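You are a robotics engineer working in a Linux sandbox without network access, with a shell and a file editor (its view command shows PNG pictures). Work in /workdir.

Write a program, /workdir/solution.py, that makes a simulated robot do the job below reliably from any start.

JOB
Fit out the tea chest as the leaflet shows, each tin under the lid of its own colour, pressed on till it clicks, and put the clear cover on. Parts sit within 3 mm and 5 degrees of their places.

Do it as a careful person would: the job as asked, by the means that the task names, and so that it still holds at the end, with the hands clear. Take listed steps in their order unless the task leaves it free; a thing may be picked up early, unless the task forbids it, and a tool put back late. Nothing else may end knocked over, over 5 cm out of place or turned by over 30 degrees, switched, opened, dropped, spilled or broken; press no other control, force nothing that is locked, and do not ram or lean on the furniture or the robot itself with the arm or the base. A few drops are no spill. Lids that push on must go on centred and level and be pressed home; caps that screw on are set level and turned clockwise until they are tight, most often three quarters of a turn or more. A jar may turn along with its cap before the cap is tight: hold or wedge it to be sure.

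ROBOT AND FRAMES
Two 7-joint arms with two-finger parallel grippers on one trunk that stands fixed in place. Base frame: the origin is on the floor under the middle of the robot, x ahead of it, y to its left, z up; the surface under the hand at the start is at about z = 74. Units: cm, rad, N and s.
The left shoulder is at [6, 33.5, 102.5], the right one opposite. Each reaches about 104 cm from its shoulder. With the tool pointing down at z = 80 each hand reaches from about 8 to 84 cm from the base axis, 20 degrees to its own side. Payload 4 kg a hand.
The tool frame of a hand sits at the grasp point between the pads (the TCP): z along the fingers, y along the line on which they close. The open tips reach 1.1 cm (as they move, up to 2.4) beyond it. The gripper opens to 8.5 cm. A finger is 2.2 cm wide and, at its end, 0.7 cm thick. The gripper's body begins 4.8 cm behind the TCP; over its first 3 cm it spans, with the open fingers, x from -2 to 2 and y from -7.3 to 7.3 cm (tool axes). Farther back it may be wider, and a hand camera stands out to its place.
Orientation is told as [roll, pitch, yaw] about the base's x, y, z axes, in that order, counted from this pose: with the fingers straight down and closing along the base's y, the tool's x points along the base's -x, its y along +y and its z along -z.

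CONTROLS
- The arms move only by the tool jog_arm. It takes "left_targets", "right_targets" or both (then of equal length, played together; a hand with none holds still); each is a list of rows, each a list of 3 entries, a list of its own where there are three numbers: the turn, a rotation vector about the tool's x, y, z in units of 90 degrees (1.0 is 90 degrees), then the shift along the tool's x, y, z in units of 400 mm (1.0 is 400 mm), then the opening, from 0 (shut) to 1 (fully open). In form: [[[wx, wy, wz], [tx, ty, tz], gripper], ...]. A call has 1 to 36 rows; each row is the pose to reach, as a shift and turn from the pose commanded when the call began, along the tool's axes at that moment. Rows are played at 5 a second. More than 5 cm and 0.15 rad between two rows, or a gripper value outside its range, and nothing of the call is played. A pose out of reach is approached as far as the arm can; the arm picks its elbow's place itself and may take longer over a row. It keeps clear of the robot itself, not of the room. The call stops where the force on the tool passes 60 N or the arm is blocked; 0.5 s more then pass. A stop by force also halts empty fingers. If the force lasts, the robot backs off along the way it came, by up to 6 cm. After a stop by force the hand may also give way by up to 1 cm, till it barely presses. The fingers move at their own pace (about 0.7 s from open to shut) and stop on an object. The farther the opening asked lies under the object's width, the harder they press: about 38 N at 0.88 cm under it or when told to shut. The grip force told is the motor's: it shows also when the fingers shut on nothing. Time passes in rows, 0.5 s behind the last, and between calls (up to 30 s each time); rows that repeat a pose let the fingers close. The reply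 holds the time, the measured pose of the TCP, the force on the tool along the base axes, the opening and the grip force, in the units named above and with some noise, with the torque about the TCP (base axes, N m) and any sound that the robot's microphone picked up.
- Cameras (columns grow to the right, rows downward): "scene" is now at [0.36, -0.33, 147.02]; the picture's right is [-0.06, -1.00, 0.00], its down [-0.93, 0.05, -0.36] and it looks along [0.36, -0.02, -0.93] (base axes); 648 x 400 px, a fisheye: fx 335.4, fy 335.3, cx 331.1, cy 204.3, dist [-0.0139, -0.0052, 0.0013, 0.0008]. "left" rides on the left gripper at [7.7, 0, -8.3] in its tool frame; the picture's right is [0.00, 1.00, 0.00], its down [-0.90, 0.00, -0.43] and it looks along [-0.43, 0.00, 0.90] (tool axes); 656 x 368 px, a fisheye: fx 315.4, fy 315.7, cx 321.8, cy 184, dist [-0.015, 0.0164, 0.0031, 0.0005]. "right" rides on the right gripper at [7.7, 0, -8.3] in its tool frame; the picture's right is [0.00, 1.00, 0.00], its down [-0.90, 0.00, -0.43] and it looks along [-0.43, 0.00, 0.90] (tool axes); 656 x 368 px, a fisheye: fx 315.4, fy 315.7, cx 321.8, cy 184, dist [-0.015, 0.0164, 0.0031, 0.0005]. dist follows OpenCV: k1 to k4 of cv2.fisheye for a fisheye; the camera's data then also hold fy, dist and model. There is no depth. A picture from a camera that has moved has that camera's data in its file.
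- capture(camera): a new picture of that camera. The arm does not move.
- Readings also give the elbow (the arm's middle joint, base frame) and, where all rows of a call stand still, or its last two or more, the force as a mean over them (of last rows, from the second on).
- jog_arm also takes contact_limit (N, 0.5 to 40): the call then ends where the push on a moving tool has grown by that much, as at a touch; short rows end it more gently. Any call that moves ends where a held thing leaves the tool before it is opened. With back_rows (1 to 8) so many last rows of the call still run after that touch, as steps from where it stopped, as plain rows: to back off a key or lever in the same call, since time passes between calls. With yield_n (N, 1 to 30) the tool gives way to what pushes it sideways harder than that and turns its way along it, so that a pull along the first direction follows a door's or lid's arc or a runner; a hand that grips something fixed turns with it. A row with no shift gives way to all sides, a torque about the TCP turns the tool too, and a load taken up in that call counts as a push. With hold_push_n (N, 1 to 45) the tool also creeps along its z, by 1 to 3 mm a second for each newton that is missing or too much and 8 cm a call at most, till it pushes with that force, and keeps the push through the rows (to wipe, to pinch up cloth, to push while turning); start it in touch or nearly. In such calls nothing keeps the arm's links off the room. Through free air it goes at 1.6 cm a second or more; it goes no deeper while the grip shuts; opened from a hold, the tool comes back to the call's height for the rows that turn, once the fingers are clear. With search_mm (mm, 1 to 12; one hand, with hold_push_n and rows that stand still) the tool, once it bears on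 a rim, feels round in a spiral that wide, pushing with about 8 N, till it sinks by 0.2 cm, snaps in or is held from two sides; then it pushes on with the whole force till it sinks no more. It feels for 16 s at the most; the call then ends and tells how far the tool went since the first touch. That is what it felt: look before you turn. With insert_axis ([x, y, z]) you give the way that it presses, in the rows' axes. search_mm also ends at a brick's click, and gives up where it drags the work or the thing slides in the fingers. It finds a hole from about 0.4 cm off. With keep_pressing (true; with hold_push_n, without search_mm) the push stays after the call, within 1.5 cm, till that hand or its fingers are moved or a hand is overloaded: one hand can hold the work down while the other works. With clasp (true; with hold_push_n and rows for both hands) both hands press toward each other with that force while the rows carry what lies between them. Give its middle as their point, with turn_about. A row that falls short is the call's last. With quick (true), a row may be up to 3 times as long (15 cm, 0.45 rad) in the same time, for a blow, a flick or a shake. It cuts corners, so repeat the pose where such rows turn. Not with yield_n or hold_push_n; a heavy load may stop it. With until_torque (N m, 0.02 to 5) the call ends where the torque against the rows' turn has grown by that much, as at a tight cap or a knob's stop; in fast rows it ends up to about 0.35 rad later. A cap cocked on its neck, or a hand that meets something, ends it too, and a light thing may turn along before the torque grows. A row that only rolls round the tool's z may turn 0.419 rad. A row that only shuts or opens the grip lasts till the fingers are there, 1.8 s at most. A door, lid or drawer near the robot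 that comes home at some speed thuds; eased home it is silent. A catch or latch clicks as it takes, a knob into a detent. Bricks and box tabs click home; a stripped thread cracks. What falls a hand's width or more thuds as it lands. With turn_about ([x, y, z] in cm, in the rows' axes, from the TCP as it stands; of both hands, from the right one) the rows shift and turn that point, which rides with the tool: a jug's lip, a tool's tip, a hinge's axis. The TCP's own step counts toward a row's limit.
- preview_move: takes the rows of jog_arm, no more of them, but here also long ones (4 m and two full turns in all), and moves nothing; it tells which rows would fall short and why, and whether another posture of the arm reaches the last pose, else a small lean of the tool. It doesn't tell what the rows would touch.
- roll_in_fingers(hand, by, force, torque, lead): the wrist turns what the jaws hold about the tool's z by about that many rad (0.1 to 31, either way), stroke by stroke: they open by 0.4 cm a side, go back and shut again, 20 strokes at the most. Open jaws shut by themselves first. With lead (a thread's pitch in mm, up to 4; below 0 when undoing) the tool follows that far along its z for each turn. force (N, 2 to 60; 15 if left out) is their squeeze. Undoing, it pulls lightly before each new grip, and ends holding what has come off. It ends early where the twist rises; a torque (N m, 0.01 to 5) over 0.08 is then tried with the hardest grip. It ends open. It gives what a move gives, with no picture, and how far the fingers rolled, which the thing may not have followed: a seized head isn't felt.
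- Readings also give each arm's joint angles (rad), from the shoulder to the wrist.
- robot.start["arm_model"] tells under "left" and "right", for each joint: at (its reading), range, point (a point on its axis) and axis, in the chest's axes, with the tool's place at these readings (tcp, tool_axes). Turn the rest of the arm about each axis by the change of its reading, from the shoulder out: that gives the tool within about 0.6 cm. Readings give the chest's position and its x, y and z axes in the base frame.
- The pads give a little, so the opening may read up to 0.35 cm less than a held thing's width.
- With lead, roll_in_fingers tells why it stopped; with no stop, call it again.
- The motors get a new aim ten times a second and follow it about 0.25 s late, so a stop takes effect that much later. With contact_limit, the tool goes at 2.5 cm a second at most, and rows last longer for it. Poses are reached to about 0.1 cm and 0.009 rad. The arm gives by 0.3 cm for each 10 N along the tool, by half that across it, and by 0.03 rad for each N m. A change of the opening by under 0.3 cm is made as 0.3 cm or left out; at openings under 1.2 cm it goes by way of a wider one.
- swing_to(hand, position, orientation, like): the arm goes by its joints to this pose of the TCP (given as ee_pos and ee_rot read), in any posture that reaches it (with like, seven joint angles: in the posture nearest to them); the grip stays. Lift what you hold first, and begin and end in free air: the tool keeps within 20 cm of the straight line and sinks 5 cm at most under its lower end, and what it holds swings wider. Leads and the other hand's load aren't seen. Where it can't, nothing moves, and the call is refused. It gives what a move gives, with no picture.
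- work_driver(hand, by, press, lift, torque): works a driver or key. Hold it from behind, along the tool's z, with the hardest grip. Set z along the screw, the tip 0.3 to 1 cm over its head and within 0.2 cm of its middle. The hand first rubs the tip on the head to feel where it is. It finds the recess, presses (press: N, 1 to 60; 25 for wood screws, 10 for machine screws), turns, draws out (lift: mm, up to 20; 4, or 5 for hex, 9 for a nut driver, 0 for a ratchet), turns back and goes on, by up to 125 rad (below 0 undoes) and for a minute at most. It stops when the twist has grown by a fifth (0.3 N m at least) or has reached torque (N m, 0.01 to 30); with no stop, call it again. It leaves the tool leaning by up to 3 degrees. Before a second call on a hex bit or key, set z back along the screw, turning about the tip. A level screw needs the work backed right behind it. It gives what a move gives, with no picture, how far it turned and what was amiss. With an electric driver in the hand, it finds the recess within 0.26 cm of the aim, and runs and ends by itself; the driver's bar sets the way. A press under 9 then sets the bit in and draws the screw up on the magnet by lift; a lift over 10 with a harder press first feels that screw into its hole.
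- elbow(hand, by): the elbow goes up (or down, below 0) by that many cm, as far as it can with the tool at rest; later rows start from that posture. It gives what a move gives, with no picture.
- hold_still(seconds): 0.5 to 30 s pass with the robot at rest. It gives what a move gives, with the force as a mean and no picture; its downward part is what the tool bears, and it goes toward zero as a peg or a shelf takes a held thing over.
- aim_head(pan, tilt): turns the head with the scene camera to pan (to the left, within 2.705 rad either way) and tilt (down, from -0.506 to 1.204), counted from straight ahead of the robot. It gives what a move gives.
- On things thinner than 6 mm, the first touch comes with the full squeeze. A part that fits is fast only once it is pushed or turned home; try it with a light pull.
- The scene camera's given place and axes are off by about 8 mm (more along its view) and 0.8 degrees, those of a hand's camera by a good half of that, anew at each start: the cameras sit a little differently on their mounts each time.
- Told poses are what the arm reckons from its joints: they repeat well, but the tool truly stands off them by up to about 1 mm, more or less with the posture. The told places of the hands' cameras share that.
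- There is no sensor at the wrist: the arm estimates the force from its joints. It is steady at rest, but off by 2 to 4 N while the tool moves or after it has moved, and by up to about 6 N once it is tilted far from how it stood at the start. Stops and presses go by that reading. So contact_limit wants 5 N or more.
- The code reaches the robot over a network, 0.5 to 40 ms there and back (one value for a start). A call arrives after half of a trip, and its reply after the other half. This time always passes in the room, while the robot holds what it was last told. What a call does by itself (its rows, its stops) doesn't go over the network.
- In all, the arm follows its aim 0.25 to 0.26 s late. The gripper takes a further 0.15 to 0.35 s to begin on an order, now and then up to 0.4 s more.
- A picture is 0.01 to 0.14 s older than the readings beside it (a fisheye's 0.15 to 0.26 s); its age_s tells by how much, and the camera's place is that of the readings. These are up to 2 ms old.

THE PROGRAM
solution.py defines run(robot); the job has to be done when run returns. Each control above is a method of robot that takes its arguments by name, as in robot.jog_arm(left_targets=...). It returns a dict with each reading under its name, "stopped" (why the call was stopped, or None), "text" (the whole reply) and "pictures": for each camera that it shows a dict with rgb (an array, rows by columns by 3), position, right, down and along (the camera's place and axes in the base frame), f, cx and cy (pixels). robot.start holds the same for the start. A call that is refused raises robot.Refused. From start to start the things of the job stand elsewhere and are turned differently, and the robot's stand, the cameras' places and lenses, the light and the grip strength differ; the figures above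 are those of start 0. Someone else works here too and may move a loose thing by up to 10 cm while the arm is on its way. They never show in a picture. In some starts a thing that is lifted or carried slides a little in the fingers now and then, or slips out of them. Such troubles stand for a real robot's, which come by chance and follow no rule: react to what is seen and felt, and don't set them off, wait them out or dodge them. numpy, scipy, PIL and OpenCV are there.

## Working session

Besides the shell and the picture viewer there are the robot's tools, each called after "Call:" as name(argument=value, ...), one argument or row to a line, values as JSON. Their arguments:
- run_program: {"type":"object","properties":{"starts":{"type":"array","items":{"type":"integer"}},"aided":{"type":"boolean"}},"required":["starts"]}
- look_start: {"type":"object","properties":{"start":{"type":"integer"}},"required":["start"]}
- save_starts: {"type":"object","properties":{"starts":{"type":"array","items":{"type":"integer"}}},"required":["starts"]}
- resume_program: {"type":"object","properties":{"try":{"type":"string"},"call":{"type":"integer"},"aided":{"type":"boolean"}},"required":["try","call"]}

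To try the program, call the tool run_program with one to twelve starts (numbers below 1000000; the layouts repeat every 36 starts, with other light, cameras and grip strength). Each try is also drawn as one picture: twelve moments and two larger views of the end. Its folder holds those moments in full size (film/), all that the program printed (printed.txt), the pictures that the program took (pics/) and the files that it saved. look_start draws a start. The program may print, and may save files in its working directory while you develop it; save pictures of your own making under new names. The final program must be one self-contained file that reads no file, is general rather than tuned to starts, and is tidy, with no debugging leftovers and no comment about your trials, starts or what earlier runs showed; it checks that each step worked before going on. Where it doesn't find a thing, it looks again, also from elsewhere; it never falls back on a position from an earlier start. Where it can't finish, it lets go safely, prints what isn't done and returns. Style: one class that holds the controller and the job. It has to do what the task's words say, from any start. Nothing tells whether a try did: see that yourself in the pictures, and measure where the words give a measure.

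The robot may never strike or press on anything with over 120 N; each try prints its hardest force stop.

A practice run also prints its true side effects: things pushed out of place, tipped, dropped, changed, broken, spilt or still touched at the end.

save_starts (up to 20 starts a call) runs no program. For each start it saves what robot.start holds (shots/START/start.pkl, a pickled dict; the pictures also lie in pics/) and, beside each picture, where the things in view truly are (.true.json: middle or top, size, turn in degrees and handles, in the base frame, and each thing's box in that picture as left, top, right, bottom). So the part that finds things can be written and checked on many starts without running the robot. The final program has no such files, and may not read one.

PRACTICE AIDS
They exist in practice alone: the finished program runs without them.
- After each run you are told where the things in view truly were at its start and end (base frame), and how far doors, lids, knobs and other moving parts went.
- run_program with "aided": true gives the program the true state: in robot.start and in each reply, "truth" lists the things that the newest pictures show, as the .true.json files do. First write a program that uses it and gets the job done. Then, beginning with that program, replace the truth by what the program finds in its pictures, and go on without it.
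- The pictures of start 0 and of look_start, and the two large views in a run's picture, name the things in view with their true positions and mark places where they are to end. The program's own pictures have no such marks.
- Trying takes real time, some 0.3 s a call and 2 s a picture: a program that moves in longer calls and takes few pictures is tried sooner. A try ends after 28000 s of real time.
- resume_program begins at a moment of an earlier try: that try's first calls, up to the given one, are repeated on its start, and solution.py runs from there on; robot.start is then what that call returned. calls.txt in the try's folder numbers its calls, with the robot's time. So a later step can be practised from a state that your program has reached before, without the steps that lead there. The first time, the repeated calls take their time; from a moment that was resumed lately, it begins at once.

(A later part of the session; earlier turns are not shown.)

```bash
cd /workdir && sed -n 420,840p dev/job.py
```

```text
            value = 2 * sum(self.colour_shares(view)[name] for name in names) - 1
            maps.append(np.where(cv2.dilate(alike, np.ones((7, 7))), np.minimum(value, 0), value))
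        return np.dstack(maps), depth

    def search_fallen(self, views, part, near, within):
        """The pose, in any attitude, at which the part's colours fit the pictures best, and how well."""
        solids = SOLIDS[part.kind][:1] if part is self.cover else SOLIDS[part.kind]
        skin = self.skin(solids, 0.7)
        skin = skin[self.clearance(skin[:, :3] + 0.05 * skin[:, 3:6], [(np.eye(4), solids)]) > 0]
        if part.kind == "tin":
            skin = skin[(skin[:, 7] == 0) | (skin[:, 5] > 0)]
        middle = (skin[:, :3].min(0) + skin[:, :3].max(0)) / 2
        clues = [(view, *self.evidence(view, part)) for view in views]

        def rate(turns, places, blur, points, areas, layers, normals=None):
            world = np.einsum("nij,pj->npi", turns.as_matrix(), points) + places[:, None]
            score = -5 * np.maximum(TABLE - world[..., 2].min(1), 0) * areas.sum() / 4 * len(views) / 5
            total = 1e-6
            for view, maps, depth in clues:
                ray = view.pose[:3, 3] - world
                distance = norm(ray, axis=-1)
                pixels = self.project(view, world)
                weight = areas * self.inside(view, pixels, 2)
                if normals is not None:
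                    facing = np.einsum("nij,pj,npi->np", turns.as_matrix(), normals, ray, optimize=True)
                    weight = weight * np.maximum(facing / distance, 0)
                column, row = np.clip(np.round(pixels), 0, np.array(depth.shape[::-1]) - 1).astype(int).T
                sigma = blur * view.lens["f"] / norm(view.pose[:3, 3] - near)
                values = np.atleast_3d(cv2.GaussianBlur(maps, (0, 0), sigma))[row.T, column.T, layers]
                score = score + (weight * values * (distance < depth[row.T, column.T] + 0.5)).sum(1)
                total = total + weight.sum(1)
            return score, total

        steps = np.arange(-within, within + 0.1)
        spots = np.stack(np.meshgrid(near[0] + steps, near[1] + steps, TABLE + np.arange(0.5, 8)), -1).reshape(-1, 3)
        scores = rate(Rotation.identity(len(spots)), spots, 1.0, np.zeros((1, 3)), np.ones(1), [0])[0]
        spots = spots[np.argsort(-scores)[:300]]
        random = np.random.default_rng(0)
        turns, places = Rotation.random(6000, random_state=random), spots[random.integers(300, size=6000)]
        for size, keep in zip(np.geomspace(1.5, 0.05, 24), np.geomspace(80, 6, 24).astype(int)):
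            some = skin if size < 0.5 else skin[random.permutation(len(skin))[:120]]
            arguments = max(0.6 * size, 0.25), some[:, :3] - middle, some[:, 6], some[:, 7].astype(int), some[:, 3:6]
            scores, totals = rate(turns, places, *arguments)
            kin = 1 if len(scores) == 6000 else 30
            best = scores.reshape(-1, kin).argmax(1) + np.arange(0, len(scores), kin)
            best = best[np.argsort(-scores[best])[:keep]]
            quality = scores[best[0]] / totals[best[0]]
            nudges = random.normal(size=(keep, 30, 6)) * size * random.random((keep, 30, 1))
            nudges[:, 0] = 0
            nudges, best = nudges.reshape(-1, 6), np.repeat(best, 30)
            turns = turns[best] * Rotation.from_rotvec(nudges[:, 3:] / np.hypot(*np.abs(
                [np.roll(skin[:, :3].max(0) - middle, k) for k in (1, 2)])))
            places = places[best] + nudges[:, :3]
        pose = self.frame(*places[0])
        pose[:3, :3] = turns[0].as_matrix()
        return pose @ self.frame(*-middle), quality

    # ---------------------------------------------------------------- measuring things by edges

    @staticmethod
    def box_edges(eye, x, a, b, z, back, front, inward=False):
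        """Points on the four level edges of a box at height z: place, tangent, outward, kind.

        An edge is of the kind `front` where the face under it shows, and else of the kind `back`.
        """
        rows = []
        for out, along, reach, half in (((1, 0, 0), (0, 1, 0), a, b), ((-1, 0, 0), (0, 1, 0), a, b),
                                        ((0, 1, 0), (1, 0, 0), b, a), ((0, -1, 0), (1, 0, 0), b, a)):
            out, along = np.array(out, float), np.array(along, float)
            end = max(half - 0.35, 0.3 * half)
            for s in np.linspace(-end, end, max(4, int(half * 4))):
                point = np.array([x, 0, z]) + out * reach + along * s
                normal = -out if inward else out
                facing = (eye - point) @ normal / norm(eye - point)
                kind = back if facing < 0.01 else front if facing > 0.12 or front != BRIGHTNESS else None
                if kind is not None:
                    rows.append([*point, *along, *normal, kind])
        return rows

    @staticmethod
    def round_edges(eye, x, radius, z, back, front):
        """The same for a circle."""
        rows = []
        for angle in np.arange(48) * PI / 24:
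            out = np.array([np.cos(angle), np.sin(angle), 0])
            point = np.array([x, 0, z]) + out * radius
            facing = (eye - point) @ out / norm(eye - point)
            kind = back if back == front or facing < 0.02 else front if facing > 0.12 else None
            if kind is not None:
                rows.append([*point, -out[1], out[0], 0, *out, kind])
        return rows

    def outline(self, kind, eye):
        """The edges of a thing that can be measured from this eye, in the thing's frame."""
        box, circle = self.box_edges, self.round_edges
        if kind == "chest":
            rows = (box(eye, 0, *BASE_HALF, 0, None, REDNESS)
                    + box(eye, 0, *BASE_HALF, LEDGE, REDNESS, BRIGHTNESS)
                    + box(eye, 0, *LIP_HALF, RIM, REDNESS, BRIGHTNESS)
                    + box(eye, 0, *INSIDE_HALF, RIM, ANY, BRIGHTNESS, True))
            rows = [r for r in rows if r[9] != REDNESS or r[2] == 0 or not self.hidden(
                np.array(r[:3]) + 0.08 * np.array(r[6:9]), [2 * np.array(r[:3]) - eye],
                [(np.eye(4), [(0, 0, *BASE_HALF, 0, 0, LEDGE)])])[0]]
        elif kind in HALF_LENGTH:
            half = HALF_LENGTH[kind]
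            sides = box(eye, 0, half, 0.25, 3.4, BRIGHTNESS, BRIGHTNESS)
            ends = box(eye, 0, 0.99 * half, 0.25, 3.4, ANY, None) + box(eye, 0, half, 0.25, 0, None, HUE)
            rows = [r for r in sides if r[3] and abs(r[0]) > 0.7] + [r for r in ends if r[4]]
        elif kind == "tin":
            rows = circle(eye, 0, 2.29, 5.17, DARKNESS, DARKNESS)
        elif kind == "lid":
            rows = circle(eye, 0, 2.75, 1.3, ANY, BRIGHTNESS) + circle(eye, 0, 2.75, 0, None, ANY)
        elif kind == "scoop":
            rows = box(eye, -1.4, 3.6, 0.58, 1.55, ANY, None) + box(eye, -1.4, 3.6, 0.58, 0.05, None, ANY)
            rows = [r for r in rows if r[0] < 1.8] + circle(eye, 3.55, 1.26, 2.2, DARKNESS, DARKNESS)
        else:
            rows = box(eye, 0, 2.97, 0.67, 5.95, REDNESS, None) + box(eye, 0, 2.97, 0.67, 4.55, None, REDNESS)
        return np.array(rows, float).reshape(-1, 10)

    def trace(self, view, edges, pose, camera, reach):
        """Where the picture shows each edge, up to `reach` pixels to the side of its model."""
        at = self.project(view, self.apply(pose, edges[:, :3]), camera)
        along = self.project(view, self.apply(pose, edges[:, :3] + 0.1 * edges[:, 3:6]), camera) - at
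        outward = self.project(view, self.apply(pose, edges[:, :3] + 0.1 * edges[:, 6:9]), camera) - at
        along /= norm(along, axis=1, keepdims=True)
        across = along[:, ::-1] * (-1, 1)
        across *= np.sign((across * outward).sum(1, keepdims=True))
        steps = np.arange(-reach - 2, reach + 2.1, 0.5)
        strip = (at[:, None, None] + steps[:, None, None] * across[:, None, None]
                 + np.arange(-1.5, 2)[:, None] * along[:, None, None])
        profile = self.sample(view.rgb, strip).mean(2)
        profile /= profile.mean((1, 2), keepdims=True) + 10
        slope = gaussian_filter1d(profile, 1.4, axis=1, order=1)
        shade = profile[:, :len(steps) // 3].mean(1, keepdims=True)
        shade /= norm(shade, axis=2, keepdims=True) + 1e-6
        signals = np.array([slope[..., 1] - slope[..., 0], -slope.mean(2), slope.mean(2),
                            norm(np.cross(slope, shade), axis=2), norm(slope, axis=2) / 1.5])
        rows = np.arange(len(edges))
        signal = signals[edges[:, 9].astype(int), rows]
        peak = (signal * (1 - 0.4 * (steps / reach) ** 2))[:, 4:-4].argmax(1) + 4
        around = peak[:, None] + (-1, 0, 1)
        peak = np.take_along_axis(around, np.take_along_axis(signal, around, 1).argmax(1)[:, None], 1)[:, 0]
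        before, top, after = (signal[rows, peak + k] for k in (-1, 0, 1))
        offset = steps[peak] + 0.25 * (before - after) / np.minimum(before - 2 * top + after, -1e-9)
        found = (top > 0.01) & (top >= before) & (top >= after)
        return at + across * np.where(found, offset, 0)[:, None], across, found

    def fit(self, views, thing, pose, slack, reaches, pivot=None, mount_slack=0.0):
        """Move the thing's model onto its edges in the views.

        `slack` is how far the pose may be off along and about the x, y, z of `pivot`, a frame on
        the thing (shifts, then yaw, pitch, roll). With `mount_slack` the camera's seat is fitted too.
        Gives the pose, the least share of the edges that a view confirms, and the camera's shift.
        """
        pivot = np.eye(4) if pivot is None else pivot
        slack = np.r_[slack, mount_slack * np.array([1, 1, 1, 0.02, 0.02, 0.02])]
        free = np.flatnonzero(slack)
        x = np.zeros(len(free))
        others = [s for s in self.scenery(thing) if s[1] is not SOLIDS["cover"]]
        own = SOLIDS[thing.kind][:1] if thing.kind == "cover" else SOLIDS[thing.kind]

        def unpack(values):
            change = np.zeros(12)
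            change[free] = values * slack[free]
            return pose @ pivot @ self.frame(*change[:6]) @ inv(pivot), self.frame(*change[6:])

        def misses(values):
            moved, shift = unpack(values)
            return [((self.project(view, self.apply(moved, points), view.pose @ shift) - at) * across).sum(1)
                    for view, points, at, across, _ in traces]

        sights = []
        for view in views:
            eye = view.pose[:3, 3]
            edges = self.outline(thing.kind, self.apply(inv(pose), eye))
            points = self.apply(pose, edges[:, :3] + 0.05 * edges[:, 6:9] + 0.04 * UP)
            beside = self.apply(pose, edges[:, :3] + 0.25 * edges[:, 6:9] + 0.04 * UP)
            seen = self.inside(view, self.project(view, points), 6)
            seen &= ~self.hidden(eye, points, others + view.fingers + [(pose, own)])
            seen &= ~self.hidden(eye, beside, others + view.fingers)
            if seen.sum() < 8:
                return pose, 0.0, np.eye(4)
            sights.append((view, edges[seen]))
        for reach in reaches:
            moved, shift = unpack(x)
            traces = []
            for view, edges in sights:
                at, across, found = self.trace(view, edges, moved, view.pose @ shift, reach)
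                traces.append((view, edges[found, :3], at[found], across[found], found))
            for _ in range(4):
                miss = np.concatenate(misses(x))
                slopes = np.column_stack([(np.concatenate(misses(x + 1e-3 * e)) - miss) / 1e-3
                                          for e in np.eye(len(x))])
                weight = 1 / (1 + (4 * miss / reach) ** 2)
                x -= np.linalg.solve(slopes.T @ (slopes * weight[:, None]) + np.eye(len(x)),
                                     slopes.T @ (weight * miss) + x)
        shares = []
        for miss, (_, edges), (*_, found) in zip(misses(x), sights, traces):
            found[found] = np.abs(miss) < 1.2
            lengthwise = np.abs(edges[:, 3]) > 0.7
            shares += [found[group].mean() for group in (lengthwise, ~lengthwise) if group.sum() > 3]
        moved, shift = unpack(x)
        return moved, min(shares), shift

    def fit_flat(self, view, thing, pose, reaches=(9, 6, 4, 2.5, 2)):
        """Fit a thing that stands level at a known height."""
        slack = (1, 1, 0, 0 if thing.kind in ROUND else 0.1, 0, 0)
        pose = self.fit([view], thing, pose, slack, reaches[:-2])[0]
        return self.fit([view], thing, pose, slack, reaches[-2:])[:2]

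    # ---------------------------------------------------------------- moving

    def tool(self, hand):
        roll, pitch, yaw = self.state[hand + "_ee_rot"]
        return self.frame(*self.state[hand + "_ee_pos"], yaw, pitch, roll) @ TOOL_DOWN

    @staticmethod
    def bearings(pose):
        """A tool's x, y, z, its yaw, and its swing from straight down about the base's x and y."""
        turn = Rotation.from_matrix((pose @ TOOL_DOWN)[:3, :3])
        yaw = 2 * np.arctan2(*turn.as_quat()[2:])
        return np.r_[pose[:3, 3], yaw, (turn * Rotation.from_rotvec(-yaw * UP)).as_rotvec()[:2]]

    def posed(self, bearings):
        pose = self.frame(*bearings[:4]) @ TOOL_DOWN
        pose[:3, :3] = Rotation.from_rotvec([*bearings[4:], 0]).as_matrix() @ pose[:3, :3]
        return pose

    def yaw(self, pose):
        return self.bearings(pose)[3]

    @staticmethod
    def to_wrist(hand, pose):
        """From the shoulder to the wrist, with the tool at this pose."""
        return pose[:3, 3] - WRIST_LENGTH * pose[:3, 2] - (6.0, 33.3 * SIDE[hand], 102.5)

    def forearm(self, hand, pose):
        """The direction of the forearm, with the tool at this pose and the elbow up."""
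        arm = self.to_wrist(hand, pose)
        length = norm(arm)
        fold = np.arccos(np.clip((length ** 2 + FOREARM ** 2 - UPPER_ARM ** 2) / (2 * length * FOREARM), -1, 1))
        rise = np.arcsin(arm[2] / length) - fold
        return np.r_[np.cos(rise) * arm[:2] / norm(arm[:2]), np.sin(rise)]

    def twist(self, hand, pose):
        """The tool's turn on the wrist; the last joint ends near 0 and near a full turn."""
        hinge = np.cross(self.forearm(hand, pose), pose[:3, 2])
        return np.arctan2(-hinge @ pose[:3, 0], hinge @ pose[:3, 1]) % (2 * PI)

    def strain(self, hand, pose):
        """0 for a pose that is easy to reach, and about 1 for each cm that it is out of reach."""
        length = norm(self.to_wrist(hand, pose))
        bend = np.arccos(self.forearm(hand, pose) @ pose[:3, 2])
        return (max(0, length - REACH_MAX) + max(0, REACH_MIN - length)
                + 10 * (max(0, bend - 1.95) + max(0, 0.25 - bend))
                + 10 * max(0, abs(self.twist(hand, pose) - PI) - (PI - 0.4)))

    def jog(self, hand, poses, **options):
        """Play these poses; gives whether the hand got to the last one unhindered."""
        poses = list(poses)
        while poses:
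            back, rows = inv(self.tool(hand)), []
            while poses and len(rows) < 36:
                step = back @ poses[0]
                turn = Rotation.from_matrix(step[:3, :3]).as_rotvec()
                if rows and norm(turn) > 2.9:
                    break
                rows.append([(turn / (PI / 2)).tolist(), (step[:3, 3] / 40).tolist(),
                             float(np.clip(self.opening[hand] / 8.5, 0, 1))])
                aim = poses.pop(0)
            self.state = self.robot.jog_arm(**{hand + "_targets": rows}, **options)
            self.clicked |= any(line.startswith("heard") and ("snap" in line or "click" in line)
                                for line in self.state["text"].splitlines())
            miss = inv(aim) @ self.tool(hand)
            if self.state["stopped"] or norm(miss[:3, 3]) > 1.0 or np.trace(miss[:3, :3]) < 2.997:
                return False
        return True

    def line(self, start, end, step, turn=0.0):
        """Poses at most `step` apart on the straight way between two, with a yaw of about `turn`."""
        a, b = self.bearings(start), self.bearings(end)
        b[3] += 2 * PI * np.round((a[3] + turn - b[3]) / (2 * PI))
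        count = int(np.ceil(max(norm((b - a)[:3]) / step, (abs((b - a)[3]) + norm((b - a)[4:])) / 0.14, 1)))
        return [self.posed(a + (b - a) * k / count) for k in range(1, count + 1)]

    def move(self, hand, pose, step=2.0, rest=0, **options):
        return self.jog(hand, self.line(self.tool(hand), pose, step) + [pose] * rest, **options)

    def bulk(self, hand):
        """Outer points of the hand and of what it holds, in the tool's frame."""
        points, part = self.hand_points(self.opening[hand]), self.held[hand]
        if part:
            points = np.r_[points, self.apply(part.grip, self.skin(SOLIDS[part.kind], 1.5)[:, :3])]
        return points

    def leaflet_room(self, points):
        """How far the nearest of the points is from the leaflet or from the wall behind it."""
        wall = 17 - self.apply(inv(self.leaflet.pose), points)[..., 1]
        return np.minimum(self.clearance(points, [(self.leaflet.pose, SOLIDS["leaflet"])]), wall).min(-1)

    def off_leaflet(self, pose, points):
        """The pose, drawn back as far as it takes to keep these points of the tool off the leaflet."""
        while self.leaflet.pose is not None and self.leaflet_room(self.apply(pose, points)) < 2.2:
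            pose = self.frame(x=-1) @ pose
        return pose

    def within_reach(self, hand, pose):
        """The pose, shifted level to or from the shoulder as far as the arm's reach asks."""
        arm = self.to_wrist(hand, pose)
        flat = norm(arm[:2])
        least, most = (np.sqrt(max(r ** 2 - arm[2] ** 2, 1)) for r in (REACH_MIN, REACH_MAX + 0.8))
        return self.frame(*(arm[:2] / flat * (np.clip(flat, least, most) - flat))) @ pose

    def travel(self, hand, goal, rest=3):
        """Go to a pose over the top of all things and round the leaflet, turning as the wrist allows."""
        def aloft(pose):
            lift = max(0, CLEAR - self.apply(pose, bulk)[:, 2].min())
            return self.within_reach(hand, self.raised(pose, lift))

        bulk, start = self.bulk(hand), self.tool(hand)
        up, over = aloft(start), aloft(goal)
        arms = [self.to_wrist(hand, p) for p in (up, over)]
        wanted = (self.twist(hand, over) - PI + SIDE[hand] * self.state[hand + "_joint angles"][6]
                  + np.arctan2(arms[1][1], arms[1][0]) - np.arctan2(arms[0][1], arms[0][0]))
        way = self.line(up, over, 3.5, wanted)
        if len(way) > 1:
            way = [self.off_leaflet(aloft(pose), bulk) for pose in [up, *way]]
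        poses = []
        for pose in [up, *way, over, goal]:
            last = poses[-1] if poses else start
            if np.abs(pose - last).max() > 1e-3:
                poses += self.line(last, pose, 2.0 if pose is up or pose is goal else 3.6)
        return self.jog(hand, poses + [goal] * rest)

    def set_opening(self, hand, width):
        self.opening[hand] = width
        self.jog(hand, [self.tool(hand)] * 2)

    def park(self, hand):
        """Take a hand to its own side, out of the other's way and the head's view."""
        goal = self.frame(32, 47 * SIDE[hand], 98, PI) @ TOOL_DOWN
        if norm(self.tool(hand)[:3, 3] - goal[:3, 3]) > 1:
            self.travel(hand, goal)

    def take_over(self, hand):
        self.park("left" if hand == "right" else "right")

    def viewpoint(self, hand, target, yaw, distance, pitch=0.3):
        """A pose in reach from which the hand's camera looks at the target."""
        mount, bulk = self.mount[hand], self.bulk(hand)
        options = []
        for more in (0, 0.15, -0.15, -0.3, 0.3, -0.45):
            for roll in (0, 0.15, -0.15, 0.3, -0.3):
                pose = self.frame(yaw=yaw, pitch=pitch + more, roll=roll) @ TOOL_DOWN
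                pose[:3, 3] = target - pose[:3, :3] @ (mount[:3, 3] + distance * mount[:3, 2])
                cramped = max(0, 2.5 - self.leaflet_room(self.apply(pose, bulk)))
                options.append((0.3 * (self.strain(hand, pose) + cramped) + abs(more) + 1.5 * abs(roll), pose))
        return self.off_leaflet(self.within_reach(hand, min(options, key=lambda o: o[0])[1]), bulk)

    def look_at(self, hand, thing, distance):
        """A picture of a thing from above, taken with the wrist turned about as it is."""
        self.opening[hand] = self.opening[hand] if self.held[hand] else 8.5
        top = self.apply(thing.pose, min(max(solid[6] for solid in SOLIDS[thing.kind]), 6) * UP)
        self.travel(hand, self.viewpoint(hand, top, self.yaw(self.tool(hand)), distance))
        return self.look(hand)

    def survey(self, hand, point, distance, aside=0):
        """Pictures of a place from four sides; with `aside` it lies off the pictures' middle."""
        self.take_over(hand)
        self.opening[hand] = 8.5
        bearing = np.arctan2(point[1] - 33.3 * SIDE[hand], point[0] - 6)
        views = []
        for twist in (0.8, 2.35, 3.9, 5.45)[::1 if self.twist(hand, self.tool(hand)) < PI else -1]:
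            target = self.apply(self.frame(*point, bearing + twist), (0, aside * np.sin(2 * twist), 0))
            self.travel(hand, self.viewpoint(hand, target, bearing + twist, distance, 0))
            views.append(self.look(hand))
        return views

    # ---------------------------------------------------------------- taking stock

    def overview(self, things):
        """Find things with the head's camera, looking again in other ways for those it misses."""
        for hand in SIDE:
            self.park(hand)
        for pan, tilt in ((0, 1.0), (0.3, 0.9), (-0.3, 0.9), (0, 1.2)):
            self.robot.aim_head(pan=pan, tilt=tilt)
            self.state = self.robot.hold_still(seconds=0.5)
            view = self.look("scene")
            missing = []
            for thing in things:
                pose, score = self.search(view, thing)
                if score > 0.55:
                    self.note(thing, pose)
                else:
                    missing.append(thing)
            things = missing
            if not things:
                break
        return things

    def note(self, thing, pose):
        """Record a thing's pose, with those of the parts that it carries."""
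        if thing is self.chest and thing.pose is not None:
            if pose[:3, 0] @ thing.pose[:3, 0] < 0:
                pose = pose @ self.frame(yaw=PI)
            for part in self.parts:
                if part.done:
                    part.pose = pose @ inv(thing.pose) @ part.pose
        if thing is self.rack:
            for divider, y in zip(self.dividers, RACK_ROWS):
                if divider.grasp is None:
                    divider.pose = pose @ self.frame(0, y, RACK_FLOOR)
        thing.pose = pose

    def calibrate(self, hand):
        """Measure the chest, and how the camera sits on the hand, from four sides."""
        for _ in range(3):
            middle = self.apply(self.chest.pose, 3 * UP)
            views = self.survey(hand, middle, 23, 6)
            pose, score = self.search(views[-1], self.chest, middle)
            pose = self.fit_flat(views[-1], self.chest, pose, (12, 9, 6, 4, 3))[0]
```

```bash
cd /workdir && sed -n 840,1250p dev/job.py
```

```text
            pose = self.fit_flat(views[-1], self.chest, pose, (12, 9, 6, 4, 3))[0]
            for reaches in ((16, 12, 8, 5), (4, 2.5, 2)):
                pose, share, shift = self.fit(views, self.chest, pose, (1, 1, 0, 0.1, 0, 0), reaches,
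                                              mount_slack=0.5)
                for view in views:
                    view.pose = view.pose @ shift
            if share > 0.6:
                self.mount[hand] = inv(views[0].tool) @ views[0].pose
                self.chest.pose = max((pose, pose @ self.frame(yaw=PI)),
                                      key=lambda p: self.slot_contrast(views, p))
                return
            self.overview([self.chest])
        raise RuntimeError("the chest could not be measured")

    def slot_contrast(self, views, pose):
        """How much darker than the rim beside them the slots are, with the chest at this pose."""
        slots = [(x, s * 6.4, RIM, 1, 0, 0) for x in SLOTS for s in (-1, 1)] + [(-12.0, 0, RIM, 0, 1, 0)]
        slots = np.array(slots)
        points = self.apply(pose, slots[:, None, :3] + np.array([[-0.8], [0], [0.8]]) * slots[:, None, 3:])
        contrast = 0.0
        for view in views:
            pixels = self.project(view, points)
            seen = self.inside(view, pixels, 3).all(1)
            seen &= ~self.hidden(view.pose[:3, 3], points[:, 1], view.fingers)
            light = np.log(self.sample(view.rgb, pixels).mean(2).clip(5))[seen]
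            contrast += (np.minimum(light[:, 0], light[:, 2]) - light[:, 1]).sum()
        return contrast

    def locate(self, view, part):
        """Measure a part that lies about where it was last seen; gives whether it was found."""
        pose, score = part.pose, 1.0
        if part.kind in HALF_LENGTH and part.grasp is None:
            pose, score = self.search(view, self.rack, self.rack.pose[:3, 3])
            if score > 0.5:
                self.note(self.rack, pose)
            pose = part.pose
        elif part.kind not in HALF_LENGTH:
            pose, score = self.search(view, part, part.pose[:3, 3])
        if score < 0.5:
            return False
        pose, share = self.fit_flat(view, part, pose, (14, 9, 6, 4, 2.5, 2))
        if share > 0.5:
            part.pose = pose
        return share > 0.5

    def find(self, hand, thing):
        """Look for a thing from higher up, and then on the whole table."""
        thing = self.rack if thing.kind in HALF_LENGTH else thing
        view = self.look_at(hand, thing, 28)
        pose, score = self.search(view, thing, thing.pose[:3, 3], 16)
        if thing is self.chest:
            pose, score = max((self.fit_flat(view, thing, guess, (12, 9, 6, 4, 3, 2))
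                               for guess in (thing.pose, pose)), key=lambda fit: fit[1])
        if score > 0.6:
            self.note(thing, pose)
        elif self.overview([thing]):
            raise RuntimeError(f"the {thing.name} is not to be found")

    # ---------------------------------------------------------------- planning a grasp

    def grasps(self, part):
        """Ways to hold a part: the tool's pose in the part's frame, and the width between the pads.

        A grasp that is not `direct` only serves to set the part down at a handier place.
        """
        kind = part.kind
        spots = {"short": [(0, 1.9, 0), (0, 1.9, PI)], "long": [(-1.95, 1.9, 0), (4.65, 1.9, PI)],
                 "tin": [(0, 4.2, 0)], "lid": [(0, 0.25, 0)],
                 "scoop": [(-3.8, 0.7, 0), (-3.8, 0.7, PI)],
                 "cover": [(0, 4.7, turn) for turn in (0, PI, PI / 2, -PI / 2)]}[kind]
        for x, z, yaw in spots:
            by_ends = abs(np.sin(yaw)) > 0.5
            width = 6.0 if by_ends else WIDTH[kind]
            for lean in (0, 0.1, -0.1, 0.2, -0.2, 0.3, -0.3, 0.4, -0.4, 0.5, -0.5, 0.6, 0.7):
                lift = 0 if kind in HALF_LENGTH else 1.1 * abs(np.sin(lean))
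                pose = self.frame(x, 0, z + lift, yaw, lean) @ self.frame(z=self.tip(width)) @ TOOL_DOWN
                direct = abs(lean) < 0.55 and (kind != "scoop" or -0.55 < lean * np.cos(yaw) < 0.15)
                yield SimpleNamespace(pose=pose, width=width, direct=direct,
                                      cost=(25 if kind in HALF_LENGTH else 4) * abs(lean) + 1.5 * by_ends
                                      + 4 * (not direct))

    def homes(self, part):
        """The poses that a part may have in the chest, in the chest's frame."""
        if part.kind == "scoop":
            return [part.home @ self.frame(5, pitch=SCOOP_TILT) @ self.frame(-5)]
        turns = {"short": (0, PI), "cover": (0, PI), "long": (0,)}.get(part.kind, PI / 4 + np.arange(4) * PI / 2)
        return [part.home @ self.frame(yaw=turn) for turn in turns]

    def reach_cost(self, hand, pose, lift):
        return 5 * max(self.strain(hand, pose), self.strain(hand, self.raised(pose, lift)))

    def plan(self, part):
        """The best hand and grasp for taking the part from where it is to where it belongs."""
        turns = np.arange(24) * PI / 12 if part.kind in ROUND else [0]
        tilts = {"short": 0.03, "long": 0.03, "scoop": 0.1}.get(part.kind, 0) * np.arange(-3, 4)
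        tilts = np.unique(tilts)
        scenery = self.scenery(part)
        options = []
        for grasp in self.grasps(part):
            opening = grasp.width + GAP[part.kind]
            points = np.r_[self.hand_points(opening), self.hand_points(grasp.width)]
            tips = self.apply(grasp.pose, self.tip(grasp.width) * UP)
            picks = [part.pose @ self.frame(*tips + abs(tilt) * UP, turn, 0, tilt) @ self.frame(*-tips) @ grasp.pose
                     for turn in turns for tilt in tilts]
            room = self.clearance(np.array([self.apply(p, points) for p in picks]), scenery).min(1)
            extras = 6 * np.maximum(0, 1.2 - room) + 30 * np.abs(np.tile(tilts, len(turns)))
            for hand in SIDE:
                places = [self.chest.pose @ home @ grasp.pose for home in self.homes(part)]
                twists = np.array([self.twist(hand, p) for p in places])
                costs = [self.reach_cost(hand, p, 5) * grasp.direct for p in places] + 0.15 * np.abs(twists - PI)
                now = self.twist(hand, self.tool(hand))
                for pick, extra in zip(picks, extras):
                    twist = self.twist(hand, pick)
                    total = (grasp.cost + extra + self.reach_cost(hand, pick, 4) + 0.1 * abs(twist - now)
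                             + 0.01 * norm(self.to_wrist(hand, pick)) + min(costs + 0.15 * np.abs(twists - twist)))
                    options.append(SimpleNamespace(cost=total, hand=hand, pick=pick, grasp=grasp, opening=opening))
        return min(options, key=lambda option: option.cost)

    # ---------------------------------------------------------------- picking up

    def holds(self, hand):
        """Whether the fingers still have their part; one that is gone is taken to lie below them."""
        part = self.held[hand]
        if part and abs(self.state[hand + "_width"] - part.grasp.width + 0.03) > 0.38:
            x, y = (self.tool(hand) @ part.grip)[:2, 3]
            part.pose, self.held[hand] = self.frame(x, y, TABLE), None
        return self.held[hand] is not None

    def lookout(self, hand, part, pick, higher):
        """A pose over this one from which the camera sees a divider from above, other parts from the side."""
        if part.kind in HALF_LENGTH:
            return self.viewpoint(hand, self.apply(part.pose, 3.4 * UP), self.yaw(pick), 21 + higher)
        away = self.frame(yaw=self.yaw(pick))[:3, 0]
        offset = (pick[:3, :3] @ CAMERA_PLACE) @ away
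        pose = self.frame(*away * min(0, -7 - offset)) @ self.raised(pick, 6.5 + higher)
        return self.off_leaflet(self.within_reach(hand, pose), self.bulk(hand))

    def approach(self, part):
        """Bring a hand over the part and measure it and its neighbours; gives the plan to take it."""
        plan = self.plan(part)
        for attempt in range(6):
            hand, expected = plan.hand, part.pose
            self.take_over(hand)
            self.opening[hand] = 8.5
            self.travel(hand, self.lookout(hand, part, plan.pick, 1.5 * attempt))
            view = self.look(hand)
            found = self.locate(view, part)
            if not found:
                self.find(hand, part)
            for other in self.parts:
                if (other.kind in ROUND and other is not part and not other.done and other.pose is not None
                        and norm((other.pose - part.pose)[:3, 3]) < 20):
                    self.locate(view, other)
            plan = self.plan(part)
            if found and plan.hand == hand and norm((part.pose - expected)[:3, 3]) < 3.5:
                return plan
        raise RuntimeError(f"the {part.name} could not be measured")

    def grab(self, hand, part, pick, grasp, opening):
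        """Come down on a part with the fingers this far open and shut them; gives whether it is held."""
        self.opening[hand] = opening
        top = part.pose[2, 3] + max(solid[6] for solid in SOLIDS[part.kind])
        above = self.raised(pick, top + 1.2 - self.apply(pick, self.bulk(hand))[:, 2].min())
        self.travel(hand, above, rest=2)
        self.move(hand, pick, step=0.5, contact_limit=10)
        if norm((self.tool(hand) - pick)[:3, 3]) < 0.35:
            self.set_opening(hand, max(0, grasp.width - 1.0))
            part.grip = inv(grasp.pose)
            part.grip[[0, 2], 3] = (inv(self.tool(hand)) @ part.pose)[[0, 2], 3]
            if abs(self.state[hand + "_width"] - grasp.width) < 0.4:
                part.grasp, part.pose, self.held[hand] = grasp, None, part
                return True
            self.set_opening(hand, max(opening, self.state[hand + "_width"] + 0.6))
        self.move(hand, above)
        return False

    def pick(self, part):
        """Take the part and lift it; gives the hand, or None."""
        plan = self.approach(part)
        hand = plan.hand
        if self.grab(hand, part, plan.pick, plan.grasp, plan.opening):
            self.move(hand, self.within_reach(hand, self.raised(self.tool(hand), 2.0)), step=0.7)
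        return hand if self.holds(hand) else None

    def release(self, hand, pose):
        """Let go of the part at this pose, and draw the fingers up and away."""
        part, self.held[hand] = self.held[hand], None
        part.pose = pose
        self.set_opening(hand, part.grasp.width + (0.4 if part.kind == "scoop" else 1.0))
        self.move(hand, self.within_reach(hand, self.raised(self.tool(hand), 3.5)), step=1.2)

    def free_place(self, hand, part):
        """A pose on the bare table where the hand can set the part down and take it up with ease."""
        spots = np.array([(x, y, TABLE) for x in range(36, 66, 3) for y in range(-36, 37, 3)])
        size = max(np.hypot(abs(x) + a, b) + r for x, _, a, b, r, _, _ in SOLIDS[part.kind])
        room = self.clearance(spots + 0.3 * UP, self.scenery(part)) - size
        spot = spots[np.argmin(np.maximum(0, 8 - room) + 0.05 * norm(spots - (52, 20 * SIDE[hand], TABLE), axis=1))]
        now = self.twist(hand, self.tool(hand))
        return min((self.frame(*spot, yaw) for yaw in np.arange(24) * PI / 12),
                   key=lambda p: self.reach_cost(hand, p @ inv(part.grip), 5)
                   + 0.15 * abs(self.twist(hand, p @ inv(part.grip)) - now))

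    def put_down(self, hand):
        """Set the held part down on the table, firmly enough to bring it level if it has tilted."""
        part = self.held[hand]
        pose = self.free_place(hand, part)
        goal = pose @ inv(part.grip)
        self.travel(hand, self.raised(goal, 4.5))
        if self.holds(hand):
            self.move(hand, self.raised(goal, -1.0), step=0.4, contact_limit=12)
        if self.holds(hand):
            self.release(hand, pose)

    # ---------------------------------------------------------------- putting in place

    def measure_grip(self, view, part):
        """Find how far the part has sunk or tipped in the fingers; gives whether it was seen."""
        held = view.tool @ part.grip
        tips = self.apply(view.tool, (self.tip(part.grasp.width) - 0.5) * UP)
        pivot = inv(held) @ self.frame(*tips, self.yaw(view.tool))
        best, most = held, 0.5
        for sunk in (0, 0.5, 1.0):
            pose, share, _ = self.fit([view], part, self.raised(held, -sunk),
                                      (0.015, 0.01, 0.15, 0, 0.01, 0), (10, 6, 4, 3), pivot)
            if share > most:
                best, most = pose, share + 0.15
        part.grip = inv(view.tool) @ best
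        return most > 0.5

    def measure_chest(self, view):
        """Refine the chest's pose; gives whether the picture shows it where it was."""
        pose, share = self.fit_flat(view, self.chest, self.chest.pose, (4, 3, 2.5, 2))
        if share > 0.5:
            self.note(self.chest, pose)
        return share > 0.5

    def line_up(self, hand, part):
        """Hold the part over its place and measure both; gives the pose to bring it to, or None."""
        def effort(home):
            pose = self.chest.pose @ home @ inv(part.grip)
            twist = self.twist(hand, pose)
            return self.reach_cost(hand, pose, 5) + 0.15 * (abs(twist - now) + abs(twist - PI))

        now = self.twist(hand, self.tool(hand))
        home = min(self.homes(part), key=effort)
        for attempt in range(4):
            hover = self.raised(self.chest.pose @ home @ inv(part.grip), DEPTH[part.kind] + 2.5 + 1.5 * attempt)
            if part.kind == "lid":
                hover = self.raised(hover, 1.0) @ self.frame(x=-3.0)
            self.travel(hand, self.within_reach(hand, hover))
            if not self.holds(hand):
                break
            view = self.look(hand)
            seen = self.measure_grip(view, part)
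            part.pose = view.tool @ part.grip
            chest_seen = self.measure_chest(view)
            target = self.chest.pose @ home
            if part.kind == "lid" and chest_seen:
                tin = self.tins[part.colour]
                pose, share = self.fit_flat(view, tin, tin.pose)
                tin.pose, seen = (pose, seen) if share > 0.5 else (tin.pose, False)
                target[:2, 3] = tin.pose[:2, 3]
            part.pose = None
            if not chest_seen:
                self.find(hand, self.chest)
            elif seen or attempt > 1:
                return target
        return None

    def lower(self, hand, part, target, depth, sway=0.0):
        """Bring the held part straight down to the target; gives by how much it stays above it.

        With `sway` it goes to and fro along its length as it enters, to feel for its slots.
        """
        goal = target @ inv(part.grip)
        self.move(hand, self.raised(goal, depth + 0.6), step=1.2, rest=1)
        poses = [self.raised(target @ self.frame(sway * np.sin(k * PI / 4)), depth + 0.1 - 0.06 * k) @ inv(part.grip)
                 for k in range(13 if sway else 1)]
        poses += self.line(poses[-1], self.raised(goal, -0.03 if part.kind == "scoop" else -0.3), 0.4)
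        self.jog(hand, poses, contact_limit=8)
        return self.tool(hand)[2, 3] - goal[2, 3]

    def press(self, hand, part, target):
        """Press the held lid on till it clicks, then set the tin back in the middle of its cell."""
        for force in (20, 30, 42):
            if not self.clicked:
                self.jog(hand, [self.tool(hand)] * 8, hold_push_n=force)
        short = (self.tool(hand) @ part.grip)[2, 3] - target[2, 3]
        self.move(hand, self.raised(self.tool(hand), 2.4), step=0.8, rest=1)
        if not self.clicked and short > 0.15:
            return False
        target[:2, 3] = (self.chest.pose @ part.home)[:2, 3]
        self.lower(hand, part, target, 0)
        return True

    def place(self, hand, part):
        """Carry the part to the chest and put it in; gives whether it went home."""
        target = self.line_up(hand, part)
        if target is None:
            return False
        self.clicked = False
        sway = min(0.1 + 0.05 * part.tries, 0.2) if part.kind in HALF_LENGTH else 0
        short = self.lower(hand, part, target, DEPTH[part.kind], sway)
        if not self.holds(hand):
            return False
        home = short < (0.3 if part.kind in ("scoop", "cover") else 0.7)
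        if home and part.kind == "lid":
            home = self.press(hand, part, target)
        if home:
            self.release(hand, self.chest.pose @ part.home if part.kind == "scoop" else target)
        else:
            part.tries += 1
            self.move(hand, self.raised(target @ inv(part.grip), DEPTH[part.kind] + 6), step=1.0)
        return home

    # ---------------------------------------------------------------- checking

    def offset(self, view, part):
        """Measure a part in the chest; gives how far it is off its place, or None if it is not seen."""
        pose, share = self.fit_flat(view, part, part.pose, (6, 4, 3, 2))
        if share < 0.45:
            return None
        part.pose = pose
        x, y, _, yaw, _, _ = self.figures(inv(self.chest.pose @ part.home) @ pose)
        return max(np.hypot(x, y), 0 if part.kind in ROUND else 3.4 * abs(np.sin(yaw)))

    def adjust(self, hand, part):
        """Take a part that stands in the chest once more and set it right."""
        target = self.chest.pose @ part.home
        if part.kind in ROUND:
            target[:3, :3] = part.pose[:3, :3]
        elif target[:3, 0] @ part.pose[:3, 0] < 0:
            target = target @ self.frame(yaw=PI)
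        if part.kind == "scoop":
            self.slide(hand, part, target)
        elif self.grab(hand, part, part.pose @ part.grasp.pose, part.grasp, part.grasp.width + 1.0):
            self.move(hand, self.raised(self.tool(hand), 0.5))
            self.lower(hand, part, target, 0)
            self.release(hand, target)

    def slide(self, hand, scoop, target):
        """Draw the scoop along its narrow bay with the shut fingertips pressed on its handle."""
        touch = min((self.frame(-0.3, 0, 1.6 + self.tip(0), s * PI / 2) @ TOOL_DOWN for s in (-1, 1)),
                    key=lambda t: abs(self.twist(hand, scoop.pose @ t) - PI))
        self.opening[hand] = 0
        self.travel(hand, self.raised(scoop.pose @ touch, 3))
        self.move(hand, self.raised(scoop.pose @ touch, -0.4), step=0.4, contact_limit=5)
        start = self.tool(hand)
        end = target @ inv(scoop.pose) @ start
        self.jog(hand, [start] * 3 + self.line(start, end, 0.1) + [end] * 2, hold_push_n=6)
        self.move(hand, self.raised(self.tool(hand), 4), step=1.0)
        scoop.pose = target

    def check(self, hand, part):
        """See that a part sits in its place, and set it right if not; gives whether it does."""
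        for attempt in range(5):
            view = self.look_at(hand, part, 19 + attempt)
            if not self.measure_chest(view):
                self.find(hand, self.chest)
                continue
            off = self.offset(view, part)
            if off is None:
                continue
            if off < (0.3 if part.kind in HALF_LENGTH or attempt > 2 else 0.17):
                return True
            if part.kind not in HALF_LENGTH:
                self.adjust(hand, part)
        return False

    # ---------------------------------------------------------------- the job

    def install(self, part):
        for _ in range(6):
            hand = self.pick(part)
            if hand and part.grasp.direct and self.place(hand, part):
                part.done = self.check(hand, part)
                if part.done:
                    return
                break
            if hand and self.holds(hand):
                self.put_down(hand)
        raise RuntimeError(f"the {part.name} could not be put in its place")

    def take_stock(self):
        missing = self.overview([self.chest, self.rack, self.leaflet, *self.parts[4:]])
        if missing:
            raise RuntimeError("not found: " + ", ".join(t.name for t in missing))
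        for hand in ("right", "left"):
            self.calibrate(hand)
        self.find("left", self.leaflet)

    def run(self):
        try:
            self.take_stock()
            for part in self.parts:
                if not part.done:
                    self.install(part)
        except (RuntimeError, self.robot.Refused) as trouble:
            print("Stopped:", trouble)
        for hand in SIDE:
            if self.holds(hand):
                self.put_down(hand)
            self.park(hand)
        left = [part.name for part in self.parts if not part.done]
        print("Not done: " + ", ".join(left) if left else "The tea chest is fitted out.")


def run(robot):
    TeaChestJob(robot).run()
```

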